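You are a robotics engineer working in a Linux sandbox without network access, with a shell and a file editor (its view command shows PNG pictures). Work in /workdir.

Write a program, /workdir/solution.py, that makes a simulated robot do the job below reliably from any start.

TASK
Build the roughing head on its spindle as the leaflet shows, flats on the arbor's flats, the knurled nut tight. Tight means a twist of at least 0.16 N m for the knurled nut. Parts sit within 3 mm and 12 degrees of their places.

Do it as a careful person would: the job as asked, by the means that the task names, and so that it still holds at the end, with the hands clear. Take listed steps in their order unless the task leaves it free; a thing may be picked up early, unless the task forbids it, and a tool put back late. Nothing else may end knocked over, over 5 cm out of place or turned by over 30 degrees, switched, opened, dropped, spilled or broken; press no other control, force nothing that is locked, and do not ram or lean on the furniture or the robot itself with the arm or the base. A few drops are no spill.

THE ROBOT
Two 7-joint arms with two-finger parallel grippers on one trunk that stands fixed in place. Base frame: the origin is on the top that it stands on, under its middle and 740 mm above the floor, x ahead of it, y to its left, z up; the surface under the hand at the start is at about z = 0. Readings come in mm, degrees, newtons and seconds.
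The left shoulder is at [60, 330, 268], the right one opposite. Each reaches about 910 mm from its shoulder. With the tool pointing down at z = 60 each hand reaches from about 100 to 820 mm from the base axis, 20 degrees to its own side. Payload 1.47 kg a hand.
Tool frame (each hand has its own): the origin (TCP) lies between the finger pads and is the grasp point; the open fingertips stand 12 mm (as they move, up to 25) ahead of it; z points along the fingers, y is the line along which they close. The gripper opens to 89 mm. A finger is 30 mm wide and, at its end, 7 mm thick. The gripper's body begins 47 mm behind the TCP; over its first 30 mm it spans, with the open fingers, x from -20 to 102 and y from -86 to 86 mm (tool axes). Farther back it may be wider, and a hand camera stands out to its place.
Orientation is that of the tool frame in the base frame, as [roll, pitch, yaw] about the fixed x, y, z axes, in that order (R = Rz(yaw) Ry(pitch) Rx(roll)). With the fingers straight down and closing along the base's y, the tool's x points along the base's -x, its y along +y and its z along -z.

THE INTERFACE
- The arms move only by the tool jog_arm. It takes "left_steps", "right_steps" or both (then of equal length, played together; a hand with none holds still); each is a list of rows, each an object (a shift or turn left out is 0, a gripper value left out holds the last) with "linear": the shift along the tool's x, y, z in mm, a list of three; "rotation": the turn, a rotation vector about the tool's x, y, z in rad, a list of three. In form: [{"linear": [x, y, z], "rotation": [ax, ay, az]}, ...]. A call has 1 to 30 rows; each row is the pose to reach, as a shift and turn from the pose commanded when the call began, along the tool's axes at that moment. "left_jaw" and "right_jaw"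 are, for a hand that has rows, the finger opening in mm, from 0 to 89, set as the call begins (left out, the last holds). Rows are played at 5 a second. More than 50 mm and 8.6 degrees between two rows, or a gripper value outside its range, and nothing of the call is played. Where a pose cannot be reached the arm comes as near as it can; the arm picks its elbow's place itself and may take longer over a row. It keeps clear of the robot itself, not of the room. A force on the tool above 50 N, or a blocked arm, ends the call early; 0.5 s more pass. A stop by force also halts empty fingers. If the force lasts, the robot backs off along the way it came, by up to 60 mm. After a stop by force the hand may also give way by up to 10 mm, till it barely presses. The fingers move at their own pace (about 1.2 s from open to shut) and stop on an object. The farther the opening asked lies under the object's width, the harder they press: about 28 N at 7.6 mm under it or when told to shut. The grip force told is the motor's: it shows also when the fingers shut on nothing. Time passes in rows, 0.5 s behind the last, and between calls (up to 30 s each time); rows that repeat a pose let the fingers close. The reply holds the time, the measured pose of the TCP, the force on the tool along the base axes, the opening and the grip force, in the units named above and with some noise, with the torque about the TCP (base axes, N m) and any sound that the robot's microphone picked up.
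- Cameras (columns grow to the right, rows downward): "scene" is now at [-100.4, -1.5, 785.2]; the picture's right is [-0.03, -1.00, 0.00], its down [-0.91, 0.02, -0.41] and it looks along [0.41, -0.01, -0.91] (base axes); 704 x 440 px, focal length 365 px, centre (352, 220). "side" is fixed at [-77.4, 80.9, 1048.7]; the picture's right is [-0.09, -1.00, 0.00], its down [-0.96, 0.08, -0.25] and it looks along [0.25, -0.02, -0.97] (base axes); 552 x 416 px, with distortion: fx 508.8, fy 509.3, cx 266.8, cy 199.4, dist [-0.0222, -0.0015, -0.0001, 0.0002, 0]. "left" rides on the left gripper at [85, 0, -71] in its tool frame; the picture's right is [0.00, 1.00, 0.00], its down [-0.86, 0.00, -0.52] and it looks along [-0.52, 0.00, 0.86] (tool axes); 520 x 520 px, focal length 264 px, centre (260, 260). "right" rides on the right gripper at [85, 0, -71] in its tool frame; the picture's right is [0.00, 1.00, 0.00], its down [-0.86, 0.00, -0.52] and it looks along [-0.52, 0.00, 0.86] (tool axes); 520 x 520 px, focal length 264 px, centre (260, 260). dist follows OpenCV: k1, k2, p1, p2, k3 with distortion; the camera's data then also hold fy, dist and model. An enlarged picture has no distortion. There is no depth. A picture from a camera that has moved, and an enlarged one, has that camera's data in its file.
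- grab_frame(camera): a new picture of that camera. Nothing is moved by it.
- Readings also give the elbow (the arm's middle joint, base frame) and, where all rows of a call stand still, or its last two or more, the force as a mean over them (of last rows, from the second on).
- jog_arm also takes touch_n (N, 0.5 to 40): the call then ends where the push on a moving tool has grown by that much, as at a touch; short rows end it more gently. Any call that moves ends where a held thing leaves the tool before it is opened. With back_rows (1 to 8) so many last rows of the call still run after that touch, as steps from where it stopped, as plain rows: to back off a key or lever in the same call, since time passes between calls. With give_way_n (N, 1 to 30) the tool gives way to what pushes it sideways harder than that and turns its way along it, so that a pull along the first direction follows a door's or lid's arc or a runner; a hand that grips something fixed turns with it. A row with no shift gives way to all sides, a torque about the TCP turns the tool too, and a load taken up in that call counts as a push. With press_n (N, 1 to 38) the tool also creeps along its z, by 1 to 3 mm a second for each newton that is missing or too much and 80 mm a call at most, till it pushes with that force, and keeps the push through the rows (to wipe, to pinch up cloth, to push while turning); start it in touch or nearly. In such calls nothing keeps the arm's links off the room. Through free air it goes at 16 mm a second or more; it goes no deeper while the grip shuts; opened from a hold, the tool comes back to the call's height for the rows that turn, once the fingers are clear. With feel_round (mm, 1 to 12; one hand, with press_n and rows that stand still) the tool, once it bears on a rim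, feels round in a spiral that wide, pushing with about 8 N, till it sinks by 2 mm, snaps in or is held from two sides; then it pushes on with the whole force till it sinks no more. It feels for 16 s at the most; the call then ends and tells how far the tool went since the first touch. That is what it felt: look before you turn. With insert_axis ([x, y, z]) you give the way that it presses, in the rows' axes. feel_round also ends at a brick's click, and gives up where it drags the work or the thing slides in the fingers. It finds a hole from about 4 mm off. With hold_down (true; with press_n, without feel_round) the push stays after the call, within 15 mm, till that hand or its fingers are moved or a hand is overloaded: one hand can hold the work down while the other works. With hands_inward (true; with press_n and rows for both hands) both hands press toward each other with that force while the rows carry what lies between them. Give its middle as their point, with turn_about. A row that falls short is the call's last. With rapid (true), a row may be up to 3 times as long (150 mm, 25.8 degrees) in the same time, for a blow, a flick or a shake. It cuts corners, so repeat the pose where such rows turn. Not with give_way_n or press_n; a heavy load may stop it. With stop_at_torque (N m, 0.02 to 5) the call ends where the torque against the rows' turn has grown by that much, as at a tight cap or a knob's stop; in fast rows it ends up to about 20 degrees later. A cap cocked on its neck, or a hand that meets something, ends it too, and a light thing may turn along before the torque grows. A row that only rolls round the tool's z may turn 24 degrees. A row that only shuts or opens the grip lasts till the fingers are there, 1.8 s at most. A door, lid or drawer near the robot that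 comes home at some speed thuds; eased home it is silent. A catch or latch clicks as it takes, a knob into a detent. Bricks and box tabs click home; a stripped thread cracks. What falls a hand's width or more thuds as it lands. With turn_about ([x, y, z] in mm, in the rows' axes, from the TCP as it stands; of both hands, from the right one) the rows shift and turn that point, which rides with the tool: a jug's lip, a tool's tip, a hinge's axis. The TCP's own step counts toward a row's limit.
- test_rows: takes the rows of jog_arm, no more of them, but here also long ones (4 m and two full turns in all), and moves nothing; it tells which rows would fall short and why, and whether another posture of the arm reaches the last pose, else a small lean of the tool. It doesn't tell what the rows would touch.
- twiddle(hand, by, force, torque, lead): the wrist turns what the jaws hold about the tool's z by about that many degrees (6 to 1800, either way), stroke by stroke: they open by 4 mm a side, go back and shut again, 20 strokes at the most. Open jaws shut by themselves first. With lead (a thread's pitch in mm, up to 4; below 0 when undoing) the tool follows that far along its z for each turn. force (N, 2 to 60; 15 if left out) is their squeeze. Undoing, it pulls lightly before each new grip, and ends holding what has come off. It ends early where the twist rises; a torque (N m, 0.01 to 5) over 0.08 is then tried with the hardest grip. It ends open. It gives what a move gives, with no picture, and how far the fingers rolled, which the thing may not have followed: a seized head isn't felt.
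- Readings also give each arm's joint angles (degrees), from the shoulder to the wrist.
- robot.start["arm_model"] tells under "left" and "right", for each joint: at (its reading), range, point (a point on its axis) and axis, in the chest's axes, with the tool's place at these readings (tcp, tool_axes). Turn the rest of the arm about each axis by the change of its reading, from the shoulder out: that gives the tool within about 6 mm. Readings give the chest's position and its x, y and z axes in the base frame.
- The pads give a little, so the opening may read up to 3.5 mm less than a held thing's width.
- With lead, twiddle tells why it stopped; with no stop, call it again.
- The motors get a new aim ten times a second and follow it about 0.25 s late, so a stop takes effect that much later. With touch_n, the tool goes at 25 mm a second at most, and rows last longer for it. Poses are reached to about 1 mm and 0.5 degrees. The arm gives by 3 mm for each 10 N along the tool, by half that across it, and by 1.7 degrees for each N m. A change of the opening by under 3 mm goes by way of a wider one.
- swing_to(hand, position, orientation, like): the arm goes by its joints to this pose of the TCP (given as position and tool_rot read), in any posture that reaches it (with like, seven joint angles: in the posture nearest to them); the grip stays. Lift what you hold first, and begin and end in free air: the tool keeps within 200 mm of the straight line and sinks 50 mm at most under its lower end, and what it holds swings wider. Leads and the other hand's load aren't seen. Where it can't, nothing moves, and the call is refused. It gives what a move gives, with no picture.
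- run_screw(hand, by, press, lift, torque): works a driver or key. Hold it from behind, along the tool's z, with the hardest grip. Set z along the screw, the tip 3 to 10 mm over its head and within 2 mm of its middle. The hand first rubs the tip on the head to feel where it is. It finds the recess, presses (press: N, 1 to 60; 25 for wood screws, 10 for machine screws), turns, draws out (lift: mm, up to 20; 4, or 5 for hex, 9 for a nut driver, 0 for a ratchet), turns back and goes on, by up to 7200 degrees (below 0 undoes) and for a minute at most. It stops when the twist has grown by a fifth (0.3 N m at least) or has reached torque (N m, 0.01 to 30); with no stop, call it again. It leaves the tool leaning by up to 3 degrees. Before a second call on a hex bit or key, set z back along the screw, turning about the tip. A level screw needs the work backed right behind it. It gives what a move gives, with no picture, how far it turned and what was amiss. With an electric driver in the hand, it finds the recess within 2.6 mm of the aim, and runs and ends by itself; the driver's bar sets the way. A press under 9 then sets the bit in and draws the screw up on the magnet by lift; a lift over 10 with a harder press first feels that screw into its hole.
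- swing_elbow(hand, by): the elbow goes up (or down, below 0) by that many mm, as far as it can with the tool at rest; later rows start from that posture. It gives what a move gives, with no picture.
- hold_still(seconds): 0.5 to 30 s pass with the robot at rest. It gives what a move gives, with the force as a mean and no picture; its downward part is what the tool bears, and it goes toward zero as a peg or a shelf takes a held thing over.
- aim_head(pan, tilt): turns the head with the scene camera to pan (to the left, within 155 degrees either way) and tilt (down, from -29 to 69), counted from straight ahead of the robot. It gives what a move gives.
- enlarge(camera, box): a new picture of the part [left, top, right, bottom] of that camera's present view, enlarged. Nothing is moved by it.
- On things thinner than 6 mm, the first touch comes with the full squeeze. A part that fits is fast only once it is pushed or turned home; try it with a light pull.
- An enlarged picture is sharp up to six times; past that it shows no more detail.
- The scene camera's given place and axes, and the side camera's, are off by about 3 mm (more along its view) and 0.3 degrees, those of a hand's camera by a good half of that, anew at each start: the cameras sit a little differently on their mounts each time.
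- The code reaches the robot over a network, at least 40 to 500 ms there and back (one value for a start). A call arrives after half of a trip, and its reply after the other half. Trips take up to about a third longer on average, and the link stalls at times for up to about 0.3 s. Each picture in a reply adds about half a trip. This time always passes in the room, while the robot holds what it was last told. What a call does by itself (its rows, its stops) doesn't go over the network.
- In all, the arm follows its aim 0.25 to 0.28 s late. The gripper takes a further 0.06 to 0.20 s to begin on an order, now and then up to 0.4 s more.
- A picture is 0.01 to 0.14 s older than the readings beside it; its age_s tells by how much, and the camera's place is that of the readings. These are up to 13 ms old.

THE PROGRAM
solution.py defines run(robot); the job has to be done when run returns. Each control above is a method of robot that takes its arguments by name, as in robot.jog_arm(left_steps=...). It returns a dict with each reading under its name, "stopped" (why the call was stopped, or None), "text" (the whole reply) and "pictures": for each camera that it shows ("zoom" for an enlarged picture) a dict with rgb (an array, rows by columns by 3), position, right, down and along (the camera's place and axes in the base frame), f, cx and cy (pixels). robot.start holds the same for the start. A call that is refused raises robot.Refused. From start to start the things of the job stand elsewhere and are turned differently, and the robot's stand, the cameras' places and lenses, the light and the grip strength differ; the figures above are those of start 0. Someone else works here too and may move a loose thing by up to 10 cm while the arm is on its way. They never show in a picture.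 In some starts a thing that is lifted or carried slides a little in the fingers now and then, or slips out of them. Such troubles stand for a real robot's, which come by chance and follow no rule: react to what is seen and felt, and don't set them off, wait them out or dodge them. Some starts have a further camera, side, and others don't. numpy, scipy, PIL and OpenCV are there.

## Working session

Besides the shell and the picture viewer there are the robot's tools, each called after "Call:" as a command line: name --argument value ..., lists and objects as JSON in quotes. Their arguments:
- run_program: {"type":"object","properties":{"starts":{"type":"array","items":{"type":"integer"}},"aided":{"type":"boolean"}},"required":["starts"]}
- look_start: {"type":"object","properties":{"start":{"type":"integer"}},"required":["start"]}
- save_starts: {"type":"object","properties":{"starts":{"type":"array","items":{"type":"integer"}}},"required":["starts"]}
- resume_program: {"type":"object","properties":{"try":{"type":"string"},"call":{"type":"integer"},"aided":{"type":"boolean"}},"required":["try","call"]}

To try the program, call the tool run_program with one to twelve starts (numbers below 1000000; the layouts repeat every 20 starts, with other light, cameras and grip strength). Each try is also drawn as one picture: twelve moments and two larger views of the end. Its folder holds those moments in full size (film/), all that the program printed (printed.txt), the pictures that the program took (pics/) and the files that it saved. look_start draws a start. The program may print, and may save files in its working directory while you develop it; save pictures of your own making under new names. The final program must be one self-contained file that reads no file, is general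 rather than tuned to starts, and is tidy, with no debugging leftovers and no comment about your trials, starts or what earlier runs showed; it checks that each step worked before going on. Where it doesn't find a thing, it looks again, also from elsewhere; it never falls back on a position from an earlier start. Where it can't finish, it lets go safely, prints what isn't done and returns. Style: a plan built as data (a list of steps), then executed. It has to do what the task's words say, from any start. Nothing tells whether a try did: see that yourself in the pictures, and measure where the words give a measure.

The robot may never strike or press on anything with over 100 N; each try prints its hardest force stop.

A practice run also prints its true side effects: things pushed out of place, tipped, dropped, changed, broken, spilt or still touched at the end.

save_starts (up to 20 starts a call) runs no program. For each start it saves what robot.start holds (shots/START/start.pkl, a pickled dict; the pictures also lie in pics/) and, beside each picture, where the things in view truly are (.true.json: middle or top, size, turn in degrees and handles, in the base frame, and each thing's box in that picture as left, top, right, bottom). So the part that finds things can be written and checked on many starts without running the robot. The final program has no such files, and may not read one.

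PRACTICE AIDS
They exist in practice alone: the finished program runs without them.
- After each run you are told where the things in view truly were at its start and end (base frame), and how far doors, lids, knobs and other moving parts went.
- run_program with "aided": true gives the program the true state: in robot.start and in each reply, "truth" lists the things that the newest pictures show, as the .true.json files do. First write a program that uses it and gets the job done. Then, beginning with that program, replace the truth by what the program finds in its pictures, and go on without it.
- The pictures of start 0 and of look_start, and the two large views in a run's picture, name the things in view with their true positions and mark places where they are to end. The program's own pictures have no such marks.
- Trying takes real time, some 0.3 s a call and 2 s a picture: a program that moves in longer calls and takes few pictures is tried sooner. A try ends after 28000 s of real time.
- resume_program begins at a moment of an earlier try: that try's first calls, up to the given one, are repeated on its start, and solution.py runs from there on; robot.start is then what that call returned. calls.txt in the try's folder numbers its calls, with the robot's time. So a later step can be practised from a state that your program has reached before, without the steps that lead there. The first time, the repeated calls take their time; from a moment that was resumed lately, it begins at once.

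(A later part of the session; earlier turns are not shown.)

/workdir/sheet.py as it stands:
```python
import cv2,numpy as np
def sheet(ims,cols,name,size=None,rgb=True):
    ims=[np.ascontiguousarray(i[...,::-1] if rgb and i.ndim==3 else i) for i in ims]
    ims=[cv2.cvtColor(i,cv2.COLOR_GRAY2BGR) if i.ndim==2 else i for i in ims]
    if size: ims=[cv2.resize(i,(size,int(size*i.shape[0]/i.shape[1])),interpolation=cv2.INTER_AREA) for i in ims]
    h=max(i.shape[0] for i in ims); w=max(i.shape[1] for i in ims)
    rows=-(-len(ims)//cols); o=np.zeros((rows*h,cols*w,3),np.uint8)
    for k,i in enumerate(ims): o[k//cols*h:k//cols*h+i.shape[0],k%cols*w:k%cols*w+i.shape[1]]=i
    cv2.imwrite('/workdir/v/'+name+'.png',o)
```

```bash
cd /workdir; cat src/40_job.py src/50_run.py; cat devhook.py ld.py
```

```text
# ------------------------------------------------------------------ the work

class Job:
    """What is known of the bench, and the things that the robot does on it."""

    def __init__(self, robot):
        self.robot = robot
        self.arms = [Arm(robot, "left"), Arm(robot, "right")]
        self.arm = self.fitter = None       # the arm at work, and the one that builds the head
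        self.leaflet = self.spindle = None
        self.furniture = []
        self.places = {}        # the middle of each loose part's top face
        self.mirages = []       # (part, place) where a close look found no such part
        self.held = None        # the part in the hand, and its frame in the tool's
        self.built = []

    # ---- getting about

    def obstacles(self, but=None):
        parts = [Block.post(place, part.radius + 2, part.height) for part, place in self.places.items() if part != but]
        trunk = [Block.post((0, 0), 58, 700), Block(Frame.level([20, 0, 110], 0), (58, 35, 35))]
        return self.furniture + spindle_blocks(self.spindle, self.built) + parts + trunk + [Block.post(arm.base, 68, 330) for arm in self.arms]

    def travel(self, goal, jaw=None):
        """Takes the working hand to a pose at carrying height or above, over the leaflet if need be."""
        arm = self.arm
        arm.rise()
        if clearance(self.furniture, arm.way(arm.tool, goal), 89) < min(15, clearance(self.furniture, [arm.tool, goal], 89) - 1):
            arm.rise(BOARD_TOP + 70)
            arm.move(drawn_back(goal, max(BOARD_TOP + 70, goal.origin[2])))
        arm.move(goal, jaw)

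    def use(self, arm):
        """Puts this arm to work, or none, and the other to rest."""
        if self.arm not in (None, arm):
            self.travel(self.arm.rest)
        self.arm = arm

    def rest_arms(self):
        """Brings both arms into their working posture, up and out of the way."""
        for arm in self.arms:
            radius = min(apart(arm.tool.origin, arm.base), 320.0)
            spot = arm.base + radius * heading(arm.azimuth(arm.tool.origin)) + UP * 470
            arm.follow(arm.way(arm.tool, Frame(at_height(arm.tool.origin, max(arm.tool.origin[2], 400)), arm.tool.axes)))
            arm.follow(arm.way(arm.tool, Frame(spot, arm.tool.axes)))
        for arm in self.arms * 2:
            for azimuth in arm.side * np.array([50, 70, 90, 110, 130, 20, 0, -25]):
                pose = hand_pose(arm.base + 240 * heading(azimuth) + UP * 500, azimuth)
                elbow = arm.base - 190 * heading(azimuth) + UP * 500
                if arm.rest is None and clearance(self.furniture, [pose], 89) > 110 and \
                        min(block.distance(elbow) for block in self.furniture) > 130 and arm.swing(pose):
                    arm.rest = pose
        if any(arm.rest is None for arm in self.arms):
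            raise Setback("an arm didn't get into its working posture")

    # ---- finding things

    def head_view(self):
        return View(self.robot.grab_frame(camera="scene")["pictures"]["scene"])

    def head_views(self):
        """Pictures with the head turned this way and that."""
        pan, tilt = self.robot.start["head pan, tilt"]
        views = []
        for aim in ((pan + 35, 55), (pan - 35, 55), (pan, tilt)):
            self.robot.aim_head(pan=float(aim[0]), tilt=float(aim[1]))
            views.append(self.head_view())
        return views

    def hand_views(self):
        """Pictures from both hands, from high over the bench."""
        views = []
        for arm in self.arms:
            for azimuth in arm.side * np.array([20, -25, -65]):
                pose = hand_pose(arm.base + 380 * heading(azimuth) + UP * 360, azimuth, -12)
                if clearance(self.furniture, [pose], 89) > 30:
                    self.use(arm)
                    if arm.reaches(pose):
                        self.travel(pose, 89)
                        views.append(arm.look())
        return views

    def find_fixtures(self, views):
        score, leaflet = find_leaflet(views)
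        spindles = [spindle for fit, spindle in find_spindles(views) if fit > 0.3
                    and leaflet.inner(spindle.origin)[0] < -60
                    and all(apart(spindle.origin, place) > 30 for thing, place in self.mirages if thing is None)]
        if score < 0.4 or not spindles:
            return False
        self.leaflet, self.spindle = leaflet, spindles[0]
        self.furniture = [leaflet_block(leaflet), wall_block(leaflet, self.spindle)]
        return True

    def ruled_out(self, part, grid):
        """Where on the table this part can't lie."""
        def within(place, radius):
            return np.hypot(grid[..., 0] - place[0], grid[..., 1] - place[1]) < radius

        out = within((0, 0), 58) | (np.abs(self.spindle.inner(grid)[..., :2]) < (64, 49)).all(-1)
        out |= (self.leaflet.inner(grid)[..., 0] > -5) & (np.abs(self.leaflet.inner(grid)[..., 1]) < BOARD_HALF_WIDTH + 15)
        for block in self.furniture[1:]:
            out |= block.distance(grid) < 8
        for arm in self.arms:
            out |= within(arm.base, 75)
        for other, place in self.places.items():
            if part == NUT and other != NUT:
                out |= within(place, other.radius + 5)
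        for other, place in self.mirages:
            if other == part:
                out |= within(place, 15)
        return out

    def sight(self, views, parts, least=0.1, **where):
        """Notes where these parts lie, and returns those that don't show."""
        missing = []
        for group in ([part for part in parts if part.keyed], [part for part in parts if not part.keyed]):
            found = sight_parts(views, group, self.ruled_out, **where) if group else {}
            for part, (score, place) in found.items():
                if score < least:
                    missing.append(part)
                else:
                    self.places[part] = at_height(place, part.height)
        return missing

    def search(self, parts):
        """Looks for parts all over the bench, from more and more places."""
        self.use(None)
        for look in (lambda: [self.head_view()], self.head_views, self.hand_views):
            parts = self.sight(look(), parts)
            if not parts:
                return
        raise Setback(f"the {parts[0].name} is nowhere to be seen")

    def survey(self):
        """Finds the leaflet, the spindle and the parts, and picks the arm that builds the head."""
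        views = [View(self.robot.start["pictures"][name]) for name in ("scene", "left", "right")]
        if not self.find_fixtures(views) and not self.find_fixtures(views[1:] + self.head_views()):
            raise Setback("the spindle or the leaflet is nowhere to be seen")
        if any(arm.rest is None for arm in self.arms):
            self.rest_arms()
        views.append(self.head_view())
        self.furniture += find_bins(views[-1])
        missing = self.sight(views, PARTS)
        if missing:
            self.search(missing)

        def burden(arm):
            other = next(other for other in self.arms if other is not arm)
            beyond = sum(apart(place, arm.base) > FARTHEST or apart(place, other.base) < 215 for place in self.places.values())
            return beyond + abs(apart(self.spindle.origin, arm.base) - 430) / 250

        self.fitter = min(self.arms, key=burden)

    def measure_spindle(self):
        """Looks at the bare spindle from all round, which also tells how the camera sits on the hand."""
        arm, views = self.fitter, []
        self.use(arm)
        for twists in ((-110, -85, -60), (-35, -20), (35, 20), (110, 85, 60)):
            poses = [hand_pose(at_height(self.spindle.origin, 198), arm.azimuth(self.spindle.origin) + twist) for twist in twists]
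            pose = next((pose for pose in poses if clearance(self.furniture, [pose], 89) > 20 and arm.reaches(pose)), None)
            if pose:
                self.travel(pose, 89)
                views.append(arm.look(at_height(self.spindle.origin, 45), 92))
        fit = fit_spindle(views, self.spindle) if len(views) > 2 else None
        if fit is None:
            self.mirages.append((None, self.spindle.origin))
            self.use(None)
            self.find_fixtures(self.head_views() + views)
            raise Setback("the spindle didn't show clearly")
        self.spindle, arm.mount = fit

    # ---- picking up and putting down

    def choose_grasp(self, part):
        """The arm, and the yaw and lean of its tool, that take a part from the table with most room to spare."""
        place, blocks, opening = self.places[part], self.obstacles(but=part), 2 * part.radius + 20
        options = []
        for arm in self.arms:
            for lean in (0, 8, 14, 20, 26, 32):
                for twist in range(-140, 141, 10):
                    yaw = arm.azimuth(place) + twist
                    pose = grasp_pose(part, place, yaw, lean)
                    if arm.spans(pose):
                        room = clearance(blocks, [pose, drawn_back(pose, 100), drawn_back(pose, CARRY_HEIGHT)], opening)
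                        cost = (abs(twist) / 30 + max(20 - room, 0) / 2 + max(6 - room, 0) * 3 + lean / 2
                                + 12 * (arm is not self.fitter or lean > 0))
                        options += [(cost, arm, yaw, lean)] * bool(room > -3)
        for _, arm, yaw, lean in sorted(options, key=lambda option: option[0])[:60]:
            pose = grasp_pose(part, place, yaw, lean)
            self.use(arm)
            if arm.reaches(drawn_back(pose, CARRY_HEIGHT), pose):
                return yaw, lean
        self.mirages.append((part, place))
        self.search([part])
        raise Setback(f"no hand gets at the {part.name}")

    def approach(self, part):
        """Brings a hand just over a part, wherever that now lies. Returns the part's frame and the grasp."""
        misses = []
        for _ in range(8):
            yaw, lean = self.choose_grasp(part)
            arm, place = self.arm, self.places[part]
            self.travel(drawn_back(grasp_pose(part, place, yaw, lean), CARRY_HEIGHT), 2 * part.radius + 20)
            area = (place[0] - 150, place[0] + 150, place[1] - 150, place[1] + 150)
            if self.sight([arm.look(place, 150)], [part], area=area):
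                self.search([part])
                continue
            if apart(place, self.places[part]) > 15:
                continue
            place = self.places[part]
            grasp = grasp_pose(part, place, yaw, lean)
            arm.move(drawn_back(grasp, grasp.origin[2] + 50))
            view = arm.look(place, part.face + 16)
            frame = fit_part(view, part, Frame.level(place, 0), 11)
            if frame:
                ray = frame.origin - view.camera.origin
                if abs(frame.origin[2] - part.height) < 5:
                    frame = Frame.level(frame.origin + ray * (part.height - frame.origin[2]) / ray[2], frame.yaw)
                self.places[part] = frame.origin
                return frame, grasp_pose(part, frame.origin, yaw, lean), lean
            if any(apart(place, miss) < 8 for miss in misses):
                self.mirages.append((part, place))
            misses.append(place)
            arm.rise()
        raise Setback(f"the {part.name} didn't show clearly")

    def grip(self, part, frame, grasp):
        arm = self.arm
        arm.feel_down(grasp, 7, 8)
        if arm.tool.origin[2] > grasp.origin[2] + 3:
            raise Setback(f"the fingers met something over the {part.name}")
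        arm.settle(grasp)
        opening = arm.set_jaw(2 * part.radius - 12)
        if not -4.5 < opening - 2 * part.radius < 2:
            raise Setback(f"the fingers didn't get hold of the {part.name}")
        self.held = part, arm.tool.inverse() @ frame

    def release(self):
        part, self.held = self.held[0], None
        self.arm.set_jaw(2 * part.radius + 16)

    def measure_held(self):
        """Looks how the part sits in the fingers now, and returns its frame in the tool's."""
        arm, (part, frame) = self.arm, self.held
        expected = arm.tool @ frame
        view = arm.look(expected.origin - 3 * UP, part.face + 14)
        found = fit_part(view, part, expected, 7, np.arange(-12, 4.1, 2))
        if found is None:
            raise Setback(f"the {part.name} doesn't show in the fingers")
        self.held = part, arm.lens @ view.told.inverse() @ found
        return self.held[1]

    def set_down(self):
        """Puts the held part on a free spot where the fitting arm can take it from straight above."""
        arm, (part, frame) = self.arm, self.held
        blocks, options = self.obstacles(but=part), []
        for spot in [self.spindle.origin + radius * heading(angle) for radius in (130, 170, 210) for angle in range(0, 360, 15)]:
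            if 270 < apart(spot, self.fitter.base) < 650 and spot[0] > 150 and abs(spot[1]) < 330 \
                    and min(apart(spot, other.base) for other in self.arms) > 260 and self.leaflet.inner(spot)[0] < -90:
                room = min(block.distance(spot) for block in blocks) - part.radius
                for twist in range(-90, 91, 30):
                    pose = self.holding_at(spot, self.part_yaw(arm.azimuth(spot) + twist))
                    space = clearance(blocks, [pose], 2 * part.radius + 20)
                    if arm.spans(pose) and space > 5:
                        options.append((apart(spot, arm.tool.origin) / 20 + abs(twist) / 30 - min(room, 50) - min(space, 25), pose))
        for _, pose in sorted(options, key=lambda option: option[0])[:30]:
            if arm.reaches(drawn_back(pose, CARRY_HEIGHT), pose):
                self.travel(drawn_back(pose, CARRY_HEIGHT))
                arm.move(pose.shifted(UP * 25))
                arm.feel_down(pose.shifted(-UP * 1.0), 4, 3)
                self.places[part] = at_height((arm.tool @ frame).origin, part.height)
                self.release()
                arm.rise()
                return
        raise Setback(f"there is no room to put the {part.name} down")

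    def fetch(self, part):
        """Ends with the part in the fitting hand, held from straight above."""
        for _ in range(4):
            frame, grasp, lean = self.approach(part)
            self.grip(part, frame, grasp)
            self.arm.rise()
            if self.arm is self.fitter and not lean:
                return
            self.set_down()
        raise Setback(f"the {part.name} stays out of the fitting arm's reach")

    # ---- building

    def holding_at(self, place, yaw):
        """The tool's pose that holds the part level, with the middle of its underside at this place."""
        part, frame = self.held
        return Frame.level(place + UP * part.height, yaw) @ frame.inverse()

    def part_yaw(self, tool_yaw):
        return tool_yaw - self.held[1].inverse().yaw

    def over_arbor(self, height, yaw):
        return self.holding_at(self.spindle.origin + UP * height, yaw)

    def held_height(self):
        part, frame = self.held
        return (self.arm.tool @ frame).origin[2] - part.height

    def bring_to_arbor(self):
        """Holds the part just over the arbor's tip, flats in line with the arbor's, and returns its yaw."""
        arm, part, height = self.arm, self.held[0], ARBOR_TIP + 26
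        for _ in range(3):
            ahead = self.part_yaw(arm.azimuth(self.spindle.origin))
            yaws = [self.spindle.yaw, self.spindle.yaw + 180] if part.keyed else [ahead + 70, ahead + 40]
            yaw = next((yaw for yaw in sorted(yaws, key=lambda yaw: abs(wrap(yaw - ahead)) * part.keyed)
                        if arm.reaches(self.over_arbor(height, yaw), self.over_arbor(part.seat, yaw))), None)
            if yaw is None:
                break
            self.travel(self.over_arbor(height, yaw))
            frame = self.measure_held()
            if abs(frame.origin[0]) > 11 or frame.axes[2, 2] > -np.cos(np.radians(12)):
                raise Setback(f"the {part.name} has slid too far in the fingers")
            now = (arm.tool @ frame).yaw
            if abs(wrap(yaw - now, 180)) < 15:
                yaw = now + wrap(yaw - now, 180)
                arm.move(self.over_arbor(ARBOR_TIP + 4, yaw))
                arm.settle(self.over_arbor(ARBOR_TIP + 3, yaw))
                return yaw
        raise Setback(f"the arm can't turn the {part.name} to fit the arbor")

    def look_at_arbor(self, part):
        """How high this part's underside is on the arbor, or None if it isn't on it."""
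        self.use(self.fitter)
        arm, middle = self.arm, self.spindle.origin
        if apart(arm.tool.origin, middle) > 10:
            self.travel(hand_pose(middle + UP * CARRY_HEIGHT, arm.azimuth(middle)), 2 * part.radius + 16)
        arm.rise()
        return height_on_arbor(arm.look(middle + UP * (part.seat + part.height + ARBOR_TIP) / 2, 48), part, self.spindle)

    def slide_on(self, part):
        """Takes the held part over the shoulder where the flats begin and down to its seat."""
        arm, yaw = self.arm, self.bring_to_arbor()
        for tweak in (0, 0, 4, -4, 8, -8):
            if tweak:
                arm.move(self.over_arbor(self.held_height() + 3, yaw + tweak))
            arm.feel_down(self.over_arbor(SHOULDER - 6, yaw + tweak), 5, 2)
            if self.held_height() > SHOULDER - 4:
                arm.press(6, 1)
            if self.held_height() > SHOULDER - 4:
                arm.press(8, 0.6, feel_round=3)
            if self.held_height() <= SHOULDER - 4:
                break
        else:
            raise Setback(f"the {part.name} doesn't go over the arbor's flats")
        for _ in range(3):
            if self.held_height() > part.seat + 1.5:
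                arm.press(8, 1 + (self.held_height() - part.seat) / 16)
        self.release()

    def seat(self, part):
        self.fetch(part)
        self.slide_on(part)
        height = self.look_at_arbor(part)
        if height is None or abs(height - part.seat) > 2:
            raise Setback(f"the {part.name} isn't on its seat")
        del self.places[part]
        self.built.append(part)

    def screw_on(self):
        self.fetch(NUT)
        arm = self.arm
        yaw = self.bring_to_arbor()
        arm.feel_down(self.over_arbor(NUT.seat, yaw), 5, 2)
        arm.press(5, 1)
        print("nut at", self.held_height())
        arm.look(at_height(self.spindle.origin, 135), 30)
        height = self.held_height()
        arm.follow([self.over_arbor(height, yaw - k * 7) for k in range(1, 21)], press_n=5)
        print("nut at", self.held_height())
        self.release()
        height = self.look_at_arbor(NUT)
        grasp = grasp_pose(NUT, at_height(self.spindle.origin, height + NUT.height), arm.azimuth(self.spindle.origin) + 45)
        arm.move(drawn_back(grasp, CARRY_HEIGHT))
        arm.move(grasp)
        arm.settle(grasp)
        for _ in range(3):
            stopped = arm.call("twiddle", hand=arm.name, by=1800, force=15, torque=0.28, lead=1.25)
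            height_on_arbor(arm.look(at_height(self.spindle.origin, 138), 32), NUT, self.spindle)
            if stopped:
                break
        arm.set_jaw(50)
        self.look_at_arbor(NUT)

    def recover(self):
        """Frees the hand after a setback; a part that it still holds is put down on the table."""
        arm = self.arm
        if self.held:
            part, frame = self.held
            if arm.reading("opening") > 2 * part.radius - 6:
                arm.rise()
                self.set_down()
            else:
                self.held, self.places[part] = None, at_height(arm.tool.origin, part.height)
        elif arm:
            arm.set_jaw(min(arm.reading("opening") + 24, 89))
        if arm:
            arm.rise()


def run(robot):
    job = Job(robot)
    for action, arguments in [(job.survey, ()), (job.measure_spindle, ())] + [(job.seat, (part,)) for part in PARTS[:4]] + [(job.screw_on, ())]:
        for attempt in range(3):
            try:
                action(*arguments)
                break
            except Setback as setback:
                print("SETBACK", setback)
                job.recover()
        else:
            return
    job.use(None)


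# ================= DEV
import pickle, time, traceback
np.set_printoptions(suppress=True, precision=2, linewidth=200)
LOG = []
_vi = View.__init__
def _view_init(self, picture, mount=np.zeros(6)):
    _vi(self, picture, mount); self.pic, self.mnt = {k: v for k, v in picture.items() if k != 'rgb'}, mount
    self.pic['jpg'] = cv2.imencode('.png', self.rgb)[1]
View.__init__ = _view_init
def _pk(a):
    if isinstance(a, View): return ('view', a.pic, a.mnt)
    if isinstance(a, Frame): return ('frame', a.origin, a.axes)
    if isinstance(a, Part): return ('part', a.name)
    if isinstance(a, (list, tuple)): return [_pk(b) for b in a]
    return None if callable(a) else a
def _fr(f): return None if f is None else '%s yaw %.1f tilt %s' % (f.origin, f.yaw, np.degrees(f.axes[:2, 2]))
_fp, _fs, _sp = fit_part, fit_spindle, sight_parts
def fit_part(view, part, *a, **k):
    r = _fp(view, part, *a, **k); LOG.append(('fit_part', _pk([view, part, *a]), k, _pk(r))); G, o, met, sup = fit_part.last
    print('   FIT#%d' % (len(LOG) - 1), part.name, _fr(r), 'met %.2f %.2f sup %.2f' % (met[:48].mean(), met[48:].mean(), sup), '' if r else _fr(G)); return r
def fit_spindle(*a):
    r = _fs(*a); LOG.append(('fit_spindle', _pk(a), {}, _pk(r))); x, m, _ = fit_spindle.last
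    print('   SPINDLE#%d' % (len(LOG) - 1), _fr(a[1]), x, np.array([k.mean() for k in m])); return r
def sight_parts(views, parts, ruled, **k):
    r = _sp(views, parts, ruled, **k); LOG.append(('sight', _pk([views, parts]), k, None))
    print('   SIGHT#%d' % (len(LOG) - 1), *['%s %.2f %s' % (p.name[:5], s, q[:2]) for p, (s, q) in r.items()]); return r
_call = Arm.call
N = [0]
def _dev_call(self, control, **a):
    t0 = self.tool; r = _call(self, control, **a); rows = a.get(self.name + '_steps'); err = ''
    if rows:
        e = self.tool.origin - t0.outer(rows[-1]['linear']); err = 'e%s' % e.round(1)
        if np.abs(e).max() > 6 and not r and 'press_n' not in a: err += ' JOINTS %s' % self.reading('joint angles')
    extra = [l for l in self.reply['text'].split('\n') if l and not l.startswith(('time', 'left_', 'right_', 'chest', 'head p', 'stopped')) and 'joints allow' not in l]
    t = ' '.join(str(x) for x in ['%5.1f %s %s n%d' % (self.reply['time'], self.name[0], control[:5].replace('jog_a', ''), len(rows or ())), *['%s=%g' % (k.replace(self.name + '_', '')[:5], round(v, 2)) for k, v in a.items() if not isinstance(v, (list, str))],
          self.tool.origin.round(1), 'tw%.0f' % self.twist(self.tool), err, 'F%s' % np.round(self.reading('ft_force')).astype(int), 'T%.2f' % self.reading('torque')[2], 'o%.1f' % self.reading('opening'), (r or ''), *extra])
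    for x, y in (("the force on the tool changed by as much as was asked; the commanded pose now lies on the row's line, as far along as the tool got", 'TOUCH'), ('; the commanded pose is now the measured one', ''), ('stopped in row', 'STOP'), (' (%s hand)' % self.name, ''), ('the %s tool went since the first touch' % self.name, 'went'), ('it sank and bears again, or is held from two sides', 'SANK')): t = t.replace(x, y)
    print(' ', ' '.join(t.split()).replace('[ ', '['))
    return r
_ha = height_on_arbor
def height_on_arbor(*a):
    r = _ha(*a); LOG.append(('height', _pk(a), {}, r)); print('   HEIGHT#%d' % (len(LOG) - 1), a[1].name, r, np.array(height_on_arbor.last)); return r
Arm.call = _dev_call
_re = Arm.reaches
def _dev_reaches(self, *p):
    r = _re(self, *p)
    if not r: print('x%s%.0f/%.0f' % (self.name[0], self.twist(p[-1]), np.degrees(np.arccos(-p[-1].axes[2, 2]))), end=' ')
    return r
Arm.reaches = _dev_reaches
def _trace(name):
    f = getattr(Job, name)
    def g(self, *a, **k):
        name in ('choose_grasp', 'measure_held') or print('>', name, *[getattr(x, 'name', '') for x in a]); before = self.held; r = f(self, *a, **k)
        if name == 'choose_grasp': print('   grasp', self.arm.name, 'yaw %.0f lean %d' % r, self.places[a[0]])
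        if name == 'measure_held': print('   held', r.origin, 'was', before[1].origin, 'dyaw %.1f' % wrap((before[1].inverse() @ r).yaw, 180), 'tilt', np.degrees(r.axes[:2, 2]))
        return r
    setattr(Job, name, g)
for _n in 'survey measure_spindle search choose_grasp grip measure_held set_down seat screw_on recover tighten inspect'.split():
    if hasattr(Job, _n): _trace(_n)
_run = run
def run(robot):
    try: _run(robot)
    except Exception: print(traceback.format_exc())
    finally: pickle.dump(LOG, open('log.pkl', 'wb')); print('cpu', time.process_time())
import glob,pickle,json,sys,time
sys.path.insert(0,'/workdir')
from sheet import sheet
for _f in sorted(glob.glob('/workdir/src/*.py')): exec(compile(open(_f).read(),_f,'exec'))
np.set_printoptions(suppress=True,precision=2,linewidth=170)
def shot(i):
    s=pickle.load(open(f'/workdir/shots/{i}/start.pkl','rb')); T={}
    for f in glob.glob(f'/workdir/shots/{i}/pics/*.true.json'):
        for t in json.load(open(f))['things']: T[t['name']]=t
    return s,T
def draw(view,pix,ok=None,scale=1):
    im=cv2.resize(view.rgb,None,fx=scale,fy=scale,interpolation=cv2.INTER_CUBIC)
    for k,p in enumerate(pix):
        if np.abs(p).max()<3000: cv2.circle(im,tuple(int(round(c)) for c in ((p+.5)*scale-.5)*8),9,(0,255,0) if ok is None or ok[k] else (255,0,0),-1,cv2.LINE_AA,3)
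    return im
def unpk(a):
    if isinstance(a,tuple) and a[0]=='view':
        p=dict(a[1]); p['rgb']=cv2.imdecode(p['jpg'],1); return View(p,a[2])
    if isinstance(a,tuple) and a[0]=='frame': return Frame(a[1],a[2])
    if isinstance(a,tuple) and a[0]=='part': return [p for p in PARTS if p.name==a[1]][0]
    if isinstance(a,list): return [unpk(b) for b in a]
    return a
def log(run):
    return pickle.load(open(glob.glob(f'/workdir/runs/{run:03d}_*/log.pkl')[0],'rb'))
def refit(e):
    a=unpk(e[1]); r=fit_part(*a,**e[2]); G,o,met,sup=fit_part.last
    return r,draw(a[0],a[0].pixels(G.outer(o))[:,0],met)
```

```bash
cd /workdir; ls runs | tail -5; cut -c1-210 runs/014_start2/printed.txt | grep -n -v '^  *[0-9.]* [lr] n' | head -90
```

```text
011_start0
012_start0
013_start0
014_start0
014_start2
1:> survey
6:  13.0 l swing n0 [213.9 513.7 499.7] tw0 F[0 0 0] T0.00 o88.8
7:  16.7 r swing n0 [214.2 -513.8 499.6] tw-0 F[0 -1 0] T0.02 o88.8
8:   SIGHT#0 back  4.11 [372. -52.] steel 3.91 [ 344. -282.] brass 2.97 [ 164. -136.] front 1.03 [ 282. -492.]
9:   SIGHT#1 knurl 2.51 [ 390. -466.]
10:> measure_spindle
15:   SPINDLE#2 [ 288. -152.    0.] yaw 90.0 tilt [0. 0.] [ 290.02 -150.36   90.06   -0.6     1.42    5.11    0.17    0.12   -0.07] [0.97 0.89 0.97 0.91]
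16:> seat back flange
17:   grasp right yaw 42 lean 0 [372. -52.  11.]
19:   SIGHT#3 back  1.09 [374. -52.]
21:   FIT#4 back flange [372.81 -53.32  11.22] yaw 87.0 tilt [-0.32  0.5 ] met 0.94 1.00 sup 1.72 
22:> grip back flange  
24:SETBACK the fingers met something over the back flange
25:> recover
28:> seat back flange
29:   grasp right yaw 42 lean 0 [372.71 -53.41  11.  ]
31:   SIGHT#5 back  1.09 [404.71 -91.41]
32:   grasp right yaw 45 lean 0 [404.71 -91.41  11.  ]
34:   SIGHT#6 back  1.09 [402.71 -97.41]
36:   FIT#7 back flange [401.48 -95.53  10.36] yaw 91.1 tilt [-0.51  0.62] met 0.96 1.00 sup 1.69 
37:> grip back flange  
42:   FIT#8 back flange [ 288.3  -151.72  169.56] yaw 91.8 tilt [0.19 0.29] met 0.94 0.91 sup 1.51 
43:   held [-0.97 -1.08 15.26] was [ 0.19  0.4  14.3 ] dyaw 1.7 tilt [ 0.45 -0.03]
50:   HEIGHT#9 back flange 70.5 [70.5   0.76  0.4 ]
51:> seat steel wire wheel
52:   grasp right yaw 10 lean 0 [ 344. -282.   13.]
54:   SIGHT#10 steel 1.03 [ 346. -284.]
56:   FIT#11 steel wire wheel [ 342.58 -282.42   14.09] yaw 148.3 tilt [-0.57  0.12] met 1.00 0.91 sup 1.56 
57:> grip steel wire wheel  
65:   FIT#12 steel wire wheel [ 290.01 -150.29  173.19] yaw 91.5 tilt [-0.04  0.77] met 0.96 0.84 sup 1.42 
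66:   held [-0.03 -1.08  9.87] was [-0.11 -0.5  10.2 ] dyaw 1.5 tilt [-1.25 -0.31]
74:   HEIGHT#13 steel wire wheel 80.75 [80.75  0.58  0.29]
75:> seat brass wire wheel
76:   grasp right yaw 52 lean 0 [ 164. -136.   13.]
78:   SIGHT#14 brass 1.06 [ 164. -134.]
80:   FIT#15 brass wire wheel [ 164.46 -134.11   13.6 ] yaw 105.6 tilt [-0.86  0.21] met 0.92 1.00 sup 1.62 
81:> grip brass wire wheel  
89:   FIT#16 brass wire wheel [ 291.23 -151.14  172.98] yaw 89.1 tilt [-0.34 -0.34] met 0.96 0.78 sup 1.78 
90:   held [ 0.4  -1.02 10.35] was [0.46 0.14 9.7 ] dyaw -0.8 tilt [-0.22  0.22]
98:   HEIGHT#17 brass wire wheel None [94.5   0.33  0.23]
99:SETBACK the brass wire wheel isn't on its seat
100:> recover
102:> seat brass wire wheel
103:   grasp right yaw 52 lean 0 [ 164.22 -134.42   13.  ]
105:   SIGHT#18 brass 0.00 [  14.22 -270.42]
106:> search 
108:   SIGHT#19 brass 0.37 [ 340. -170.]
109:   grasp right yaw -0 lean 14 [ 340. -170.   13.]
111:   SIGHT#20 brass 0.00 [ 202. -126.]
112:> search 
114:   SIGHT#21 brass 0.57 [ 342. -168.]
115:   grasp right yaw -0 lean 20 [ 342. -168.   13.]
117:   SIGHT#22 brass 0.00 [ 204. -138.]
118:> search 
120:   SIGHT#23 brass 0.37 [ 344. -162.]
121:   grasp right yaw 1 lean 20 [ 344. -162.   13.]
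123:   SIGHT#24 brass 0.00 [ 198. -142.]
124:> search 
126:   SIGHT#25 brass 0.55 [ 344. -162.]
127:   grasp right yaw 1 lean 20 [ 344. -162.   13.]
129:   SIGHT#26 brass 0.00 [ 200. -142.]
130:> search 
132:   SIGHT#27 brass 0.37 [ 342. -170.]
133:   grasp right yaw -0 lean 20 [ 342. -170.   13.]
135:   SIGHT#28 brass 0.00 [ 204. -134.]
136:> search 
138:   SIGHT#29 brass 0.38 [ 344. -162.]
139:   grasp right yaw 1 lean 20 [ 344. -162.   13.]
141:   SIGHT#30 brass 0.00 [ 194. -148.]
142:> search 
144:   SIGHT#31 brass 0.36 [ 344. -162.]
145:   grasp right yaw 1 lean 20 [ 344. -162.   13.]
147:   SIGHT#32 brass 0.00 [ 202. -138.]
148:> search 
150:   SIGHT#33 brass 0.34 [ 344. -160.]
151:SETBACK the brass wire wheel didn't show clearly
152:> recover
153:> seat brass wire wheel
154:   grasp right yaw 1 lean 20 [ 344. -160.   13.]
156:   SIGHT#34 brass 0.00 [ 200. -144.]
157:> search 
159:   SIGHT#35 brass 0.65 [ 342. -168.]
160:   grasp right yaw -0 lean 20 [ 342. -168.   13.]
162:   SIGHT#36 brass 0.00 [ 200. -138.]
163:> search 
165:   SIGHT#37 brass 0.55 [ 342. -170.]
166:   grasp right yaw -0 lean 20 [ 342. -170.   13.]
168:   SIGHT#38 brass 0.00 [ 198. -144.]
169:> search 
171:   SIGHT#39 brass 0.38 [ 344. -162.]
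```

```bash
cd /workdir; cut -c1-200 runs/014_start0/printed.txt | head -150
```

```text
> survey
  7.6 l n2 [343.4 311.1 400.6] tw-176 e[0.2 0.6 0.6] F[0 0 0] T0.02 o88.9
  8.6 l n2 [341.5 309.7 469.7] tw-176 e[-1.7 -0.8 -0.3] F[0 1 0] T-0.02 o88.9
  9.4 r n1 [317.9 -39.6 403.3] tw132 e[0. -0.1 0. ] F[-1 0 -1] T-0.02 o88.9
  10.6 r n3 [272.9 -90.8 470.1] tw132 e[0.5 0. 0.1] F[-1 0 -1] T0.00 o88.9
  14.4 l swing n0 [214.4 513.9 499.9] tw0 F[0 0 0] T0.01 o88.9
  17.8 r swing n0 [213.6 -513.9 499.9] tw0 F[0 0 0] T-0.02 o88.9
   SIGHT#0 back  3.03 [140. 224.] steel 4.14 [298.  48.] brass 4.06 [276. 294.] front 1.60 [  50. -160.]
   SIGHT#1 knurl 2.35 [ 168. -122.]
> measure_spindle
  29.7 r n18 jaw=89 [193.6 99.3 196.6] tw-110 e[1.6 -0.7 -1.4] F[0 0 0] T-0.02 o88.9
  33.1 r n12 jaw=89 [192.1 100.1 198. ] tw-35 e[0.1 0.1 0. ] F[0 -1 -1] T0.00 o88.9
  36.1 r n11 jaw=89 [192. 99.6 198.5] tw35 e[0. -0.4 0.5] F[0 1 -1] T-0.02 o88.9
  39.4 r n12 jaw=89 [191.6 101. 197.5] tw110 e[-0.4 1. -0.5] F[0 1 0] T0.01 o88.9
   SPINDLE#2 [192. 100.   0.] yaw 90.0 tilt [0. 0.] [189.65 100.68  89.82  -1.22   1.07  -1.68   0.23  -0.05  -0.03] [0.98 0.96 0.99 0.95]
> seat back flange
xr-110/0 xr-120/0 xr-140/0 xr-130/0 xr-110/8 xr-120/8 xr-100/8 xr-100/14 xr-100/0 xr-110/14 xr-120/14 xr-90/14 xr-130/8 xr-110/20 xr-90/20 xr-90/8 xr-100/20 xr-80/20 xr-80/14   50.7 r n24 [278.8 -349.
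  53.7 r n12 [214.7 -512.3 500.8] tw-0 e[0.5 1.7 0.8] F[0 0 -1] T0.01 o88.9
   grasp left yaw -3 lean 26 [140. 224.  11.]
  56.7 l n11 jaw=64 [220.3 220. 184.8] tw31 e[0.2 0.1 -0.2] F[-1 0 0] T0.01 o64.2
   SIGHT#3 back  1.06 [140. 222.]
  58.1 l n3 [169.9 221.4 79.4] tw42 e[1.4 0.8 0.4] F[1 1 0] T-0.01 o64.2
   FIT#4 back flange [142.11 224.11  13.98] yaw 71.5 tilt [ 0.17 -0.16] met 0.98 1.00 sup 1.62 
> grip back flange  
  62.1 l n8 touch=7 [139.7 223.1 29.5] tw50 e[-2.1 -1.1 0.5] F[-1 1 1] T0.01 o64.2
  62.9 l n1 [142.2 223.7 29.6] tw49 e[0.4 -0.5 0.6] F[0 0 0] T-0.02 o64.2
  63.7 l n1 [141.9 223.7 28.7] tw49 e[0.1 -0.5 -0.3] F[1 1 -1] T-0.02 o64.2
  65.5 l n3 jaw=32 [141.9 223.6 28.8] tw49 e[0. -0.1 0.1] F[0 0 1] T0.00 o43.9
  67.1 l n5 [215.5 220.3 181.6] tw32 e[-1.5 0.2 -3.4] F[-1 0 0] T0.01 o43.9
> set_down
  70.0 l n10 [337.6 94.7 187.6] tw-24 e[0.9 0.6 2.6] F[0 0 0] T-0.01 o43.9
  71.4 l n4 [304.4 162.8 54.3] tw-30 e[0.8 1.2 0.5] F[0 1 0] T0.01 o43.9
  74.2 l n9 touch=4 [304. 161.2 28.5] tw-30 e[0.4 -0.4 0.7] F[0 -1 2] T-0.05 o43.9 STOP 9: TOUCH
  75.8 l n3 jaw=60 [304. 161.2 28.5] tw-29 e[0. 0. 0.] F[1 0 0] T0.01 o59.4
  77.4 l n5 [336. 91.9 185.9] tw-23 e[-1.5 -2.2 0.9] F[0 0 0] T0.01 o59.4
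  83.8 l n19 [213.2 515.1 497.2] tw-0 e[-1. 1.3 -2.8] F[-1 0 0] T0.01 o59.4
   grasp right yaw 64 lean 0 [302.65 165.22  11.  ]
  90.0 r n23 jaw=64 [300.1 165.2 182.9] tw-0 e[-2.6 -0. -2.1] F[0 0 0] T0.00 o64.0
   SIGHT#5 back  1.08 [302.65 165.22]
  91.5 r n3 [301.5 165.3 74.6] tw-0 e[-1.2 0.1 -0.2] F[1 0 0] T0.00 o64.0
   FIT#6 back flange [302.24 164.42  12.38] yaw 11.1 tilt [-0.03 -0.34] met 1.00 0.81 sup 1.66 
> grip back flange  
  95.3 r n7 touch=7 [302.3 164.1 25.4] tw0 e[0.4 0.5 0.6] F[0 0 0] T0.03 o64.0
  96.1 r n1 [302.4 162.8 25.4] tw0 e[0.5 -0.8 0.6] F[0 0 0] T-0.03 o64.0
  96.9 r n1 [302.5 164.1 24.2] tw-0 e[0.6 0.5 -0.6] F[0 0 0] T0.01 o64.0
  97.7 r n1 [301.2 163.2 25. ] tw-0 e[-0.7 -0.4 0.2] F[1 0 0] T0.03 o64.0
  99.9 r n3 jaw=32 [301.2 163.2 25.1] tw-0 e[0. 0. 0.1] F[0 0 0] T0.01 o44.0
  101.3 r n4 [301.3 162. 184.8] tw-0 e[0.2 -0.9 -0.2] F[1 -1 0] T-0.01 o43.6
  104.6 r n13 [191.1 101.6 185.1] tw69 e[1.2 1.7 0.2] F[0 0 0] T-0.01 o43.6
   FIT#7 back flange [190.61 102.28 166.91] yaw 85.6 tilt [-0.18  0.23] met 0.96 0.94 sup 1.41 
   held [ 0.61  0.45 17.62] was [ 0.65  0.42 14.1 ] dyaw -4.2 tilt [ 0.19 -0.05]
  106.0 r n1 [188.9 100. 165.7] tw74 e[-1.1 0.1 -0.7] F[0 -1 -1] T-0.01 o43.6
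  106.8 r n1 [190.2 99.5 166.4] tw73 e[0.2 -0.4 1. ] F[-1 1 0] T0.03 o43.6
  107.6 r n1 [189.9 100.3 164.8] tw73 e[-0.1 0.4 -0.6] F[-1 1 -1] T0.00 o43.6
  108.4 r n1 [189.7 99.1 165.5] tw74 e[-0.3 -0.8 0.1] F[1 0 -1] T0.00 o43.6
  111.6 r n13 touch=5 [190.5 99.2 139.9] tw74 e[0.5 -0.7 0.3] F[0 0 -1] T-0.03 o43.6
  115.6 r n17 press=8 [190.5 99.9 98.9] tw74 e[0. 0.7 -41. ] F[3 -2 8] T0.02 o43.6
  117.6 r n3 jaw=60 [190.6 99.8 98.9] tw74 e[0.1 -0.1 0. ] F[0 0 0] T0.00 o59.7
  118.8 r n3 [189.5 99.8 181.8] tw74 e[-1.6 0.1 -3.2] F[0 0 0] T-0.02 o59.7
   HEIGHT#8 back flange 70.25 [70.25  0.76  0.37]
> seat steel wire wheel
   grasp right yaw 28 lean 0 [298.  48.  13.]
  125.5 r n19 jaw=78 [299.3 46.9 185.6] tw-30 e[1.3 -1.1 0.6] F[1 -1 0] T0.00 o77.7
   SIGHT#9 steel 1.01 [298.  46.]
  127.0 r n3 [295.2 45.8 72.2] tw-30 e[-2.8 -0.2 -0.3] F[0 -1 0] T0.00 o77.7
   FIT#10 steel wire wheel [299.    47.87  14.62] yaw 15.8 tilt [-0.19 -0.24] met 0.96 0.81 sup 1.67 
> grip steel wire wheel  
  130.1 r n7 touch=7 [299.7 47.3 22.2] tw-30 e[1.6 -0.1 -0.3] F[0 0 -1] T-0.03 o77.7
  130.9 r n1 [298.9 46.7 22.4] tw-30 e[0.8 -0.7 -0.1] F[0 0 0] T0.01 o77.7
  131.7 r n1 [297.7 48.2 23.3] tw-30 e[-0.4 0.8 0.8] F[0 0 0] T0.01 o77.7
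  132.5 r n1 [298.9 47. 22.2] tw-30 e[0.8 -0.4 -0.3] F[0 0 0] T0.01 o77.7
  134.3 r n3 jaw=46 [298.8 47. 22.3] tw-30 e[-0.1 0. 0.1] F[-1 0 0] T0.01 o57.9
  135.7 r n4 [299.7 46.4 183.9] tw-30 e[1.5 -0.6 -1.1] F[-1 0 0] T-0.02 o57.9
  138.8 r n12 [188.7 102.4 183.2] tw28 e[-1.5 1.2 1.1] F[0 -1 -2] T-0.01 o57.9
   FIT#11 steel wire wheel [188.37 102.96 174.98] yaw 91.5 tilt [-0.05  0.2 ] met 0.98 0.75 sup 1.55 
   held [-0.06  0.48  8.76] was [-0.45 -0.68  9.3 ] dyaw 1.8 tilt [ 0.45 -0.25]
  140.3 r n1 [190.2 100.4 159.9] tw27 e[1. -0.2 0.3] F[1 0 -2] T-0.01 o57.9
  141.1 r n1 [189.1 101.2 158.2] tw26 e[-0.1 0.6 -0.4] F[0 0 -1] T0.01 o57.9
  141.9 r n1 [189.4 100.3 158.8] tw27 e[0.2 -0.3 0.2] F[1 -1 0] T0.00 o57.9
  145.4 r n14 touch=5 [189.4 100.5 137.6] tw27 e[0.2 -0.1 4.8] F[2 0 0] T-0.02 o57.9 STOP 14: TOUCH
  147.0 r n5 press=6 [189.5 100.3 131.8] tw27 e[0.1 -0.2 -5.8] F[3 0 0] T-0.01 o57.9
  150.4 r n14 press=8 [189.4 100.5 103.4] tw27 e[-0.1 0.2 -28.4] F[3 -2 1] T-0.05 o57.9
  152.0 r n3 jaw=74 [188.7 100.6 103.6] tw27 e[-0.7 0.1 0.2] F[0 0 0] T-0.01 o74.0
  153.0 r n2 [189.5 98.9 184.1] tw27 e[0.1 -0.8 -0.9] F[0 0 0] T-0.04 o74.0
   HEIGHT#12 steel wire wheel 80.5 [80.5   0.44  0.22]
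> seat brass wire wheel
   grasp right yaw 71 lean 0 [276. 294.  13.]
  156.7 r n6 jaw=78 [278.2 293.6 186.7] tw0 e[2.2 -0.4 1.7] F[0 0 1] T0.01 o78.0
   SIGHT#13 brass 1.04 [276. 294.]
  158.1 r n3 [272.7 293.8 70. ] tw-0 e[-3.3 -0.2 -2.5] F[-1 -1 0] T0.01 o78.0
   FIT#14 brass wire wheel [274.55 293.02  13.14] yaw 116.3 tilt [-0.52  0.59] met 1.00 0.84 sup 1.73 
> grip brass wire wheel  
  161.1 r n6 touch=7 [275. 294.9 21.8] tw-0 e[0.5 2. -0.7] F[0 0 0] T0.03 o78.0
  161.9 r n1 [274.8 292.3 23.1] tw-0 e[0.3 -0.6 0.6] F[-1 -1 0] T0.00 o78.0
  162.7 r n1 [274.7 293.5 23.4] tw0 e[0.2 0.6 0.9] F[0 0 1] T0.00 o78.0
  163.7 r n1 [274.6 292.1 21.6] tw0 e[0.1 -0.8 -0.9] F[0 0 0] T0.03 o78.0
  165.4 r n3 jaw=46 [274.3 292.4 22. ] tw0 e[-0.3 0.3 0.4] F[0 0 1] T0.00 o57.5
  167.0 r n4 [274.7 292. 185.8] tw0 e[0.3 0.2 0.8] F[0 -1 -1] T-0.01 o57.5
  168.8 r n5 [189.1 101.3 179.2] tw-29 e[-0.1 1. -2.6] F[-1 0 1] T-0.02 o57.5
   FIT#15 brass wire wheel [189.03 102.47 162.85] yaw 90.0 tilt [-0.61  0.24] met 0.98 0.94 sup 1.69 
   held [ 0.57  0.32 16.56] was [0.55 0.06 9.  ] dyaw 0.3 tilt [-0.2  -0.74]
  170.1 r n1 [187.7 99.9 167.9] tw-29 e[-1.5 -0.5 0.5] F[0 -1 -1] T0.00 o57.5
  170.9 r n1 [190. 100.7 166.9] tw-29 e[0.8 0.3 0.5] F[0 1 -1] T-0.04 o57.5
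  171.7 r n1 [189.8 100.8 166.7] tw-29 e[0.6 0.4 0.3] F[0 0 0] T0.03 o57.5
  172.5 r n1 [188.6 99.5 166.2] tw-29 e[-0.6 -0.9 -0.2] F[1 1 -1] T-0.02 o57.5
  175.7 r n13 touch=5 [190. 99.8 141.3] tw-29 e[0.8 -0.6 0.7] F[0 -3 -1] T-0.02 o57.5
  178.3 r n10 press=8 [189.8 99.9 124.2] tw-29 e[-0.2 0.1 -17.1] F[1 -6 6] T0.03 o57.5
  180.3 r n3 jaw=74 [189.8 99.9 124.3] tw-29 e[0. 0. 0.1] F[-1 0 0] T0.02 o73.7
  181.3 r n2 [191.7 100.1 183.1] tw-29 e[1.1 0.3 -1.9] F[-1 0 1] T0.00 o73.7
   HEIGHT#16 brass wire wheel 94.25 [94.25  0.44  0.17]
> seat front flange
  187.7 r n21 [214.2 -514.4 495.5] tw-0 e[0. -0.4 -4.5] F[0 0 0] T0.01 o73.7
xl-40/0 xl-50/0 xl50/0 xl60/0 xl40/0 xl-30/0 xl-60/0 xl70/0 xl-120/0 xl-130/0 xl130/0 xl140/0 xl-80/0 xl-110/0 xl120/0 xl-90/0 xl90/0 xl-70/0 xl100/0 xl80/0 xl-100/0 xl110/0 xl120/8 xl-80/8 xl90/8 xl1
  197.0 l n20 jaw=56 [86.3 -140. 182.5] tw115 e[0.1 0.1 -2.5] F[-1 0 0] T0.01 o55.6
   SIGHT#17 front 1.08 [  54. -160.]
  198.4 l n3 [63.2 -151.7 78.3] tw119 e[-3.7 1.2 -0.2] F[0 1 -1] T0.01 o55.6
   FIT#18 front flange [  54.21 -158.65   14.49] yaw 100.9 tilt [ 0.2  -0.04] met 1.00 0.78 sup 1.70 
> grip front flange  
  201.7 l n7 touch=7 [55. -159.6 29.5] tw120 e[1.8 -0.3 1. ] F[0 0 0] T0.01 o55.6
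  203.3 l n1 [53.4 -159.2 28.7] tw119 e[0.2 0.1 0.2] F[0 0 0] T0.02 o55.6
  205.1 l n3 jaw=24 [52.1 -159.2 28.6] tw119 e[-1.3 0. -0.1] F[0 0 1] T-0.02 o36.2
  206.7 l n4 [85.7 -140.5 185.9] tw115 e[0.2 0.3 0.9] F[0 0 0] T-0.03 o36.2
> set_down
  210.9 l n16 [204.4 -66.1 183.4] tw0 e[0.5 0.1 -1.6] F[-1 0 0] T0.01 o36.2
  212.3 l n4 [188. -31.4 53.6] tw0 e[-2.7 -1. -0. ] F[0 0 0] T-0.03 o36.2
  215.1 l n9 touch=4 [192.8 -29.4 28.4] tw-0 e[2.1 1. 0.8] F[0 0 0] T0.02 o36.2 STOP 9: TOUCH
  216.7 l n3 jaw=52 [192.8 -29.5 28.3] tw-0 e[0. -0.1 -0.1] F[0 0 0] T-0.01 o51.6
  218.1 l n4 [203.8 -64.2 185.1] tw-0 e[-2.4 0.8 0.1] F[0 0 0] T-0.02 o51.6
  225.0 l n22 [216.7 511.9 501.6] tw1 e[2.5 -1.9 1.6] F[1 1 0] T0.00 o51.6
   grasp right yaw 56 lean 0 [191.74 -28.34  11.  ]
  229.7 r n19 jaw=56 [188.5 -30.2 185. ] tw-10 e[-3.2 -1.9 0. ] F[0 0 0] T0.01 o55.4
   SIGHT#19 front 1.04 [193.74 -28.34]
  231.2 r n3 [193.6 -29.3 75. ] tw-10 e[-0.1 -1. -0.6] F[-1 0 0] T-0.01 o55.4
   FIT#20 front flange [192.06 -28.31  11.64] yaw 2.7 tilt [-0.07  0.48] met 0.96 0.62 sup 1.70 
> grip front flange  
  234.4 r n7 touch=7 [192.8 -27.2 25.2] tw-10 e[1. 1.4 -0.4] F[0 0 0] T0.02 o55.4
  235.3 r n1 [191.8 -27.9 26.2] tw-10 e[-0. 0.7 0.6] F[-1 0 -2] T-0.01 o55.4
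  236.1 r n1 [191.7 -28.3 25.5] tw-10 e[-0.1 0.3 -0.1] F[0 0 0] T-0.01 o55.4
  238.1 r n3 jaw=24 [191.7 -28.3 25.6] tw-10 e[0. 0. 0.1] F[-1 0 -1] T0.01 o35.8
  239.5 r n4 [192.1 -28.3 185.7] tw-10 e[0.4 0. 0.7] F[0 0 -1] T-0.02 o35.8
  241.9 r n14 [190.2 32.6 184.6] tw28 e[0.9 -68. -0.8] F[0 0 0] T-0.02 o23.5 STOP 9: the held thing left the tool heard: thud
SETBACK the part slipped out of the fingers
> recover
> seat front flange
  249.1 r n24 [215.3 -514.1 499.5] tw-0 e[1.1 -0.1 -0.5] F[1 -1 -1] T0.01 o23.5
   grasp left yaw -86 lean 20 [190.2  32.6  11. ]
  255.2 l n23 jaw=56 [193.9 -24.8 184.3] tw-17 e[-0.1 2.5 -0.7] F[0 0 -1] T0.02 o55.5
   SIGHT#21 front 1.05 [192.2   0.6]
  263.2 l n23 [210.9 511.3 497.4] tw-0 e[-3.3 -2.5 -2.6] F[0 0 0] T0.01 o55.5
   grasp right yaw -72 lean 0 [192.2   0.6  11. ]
```

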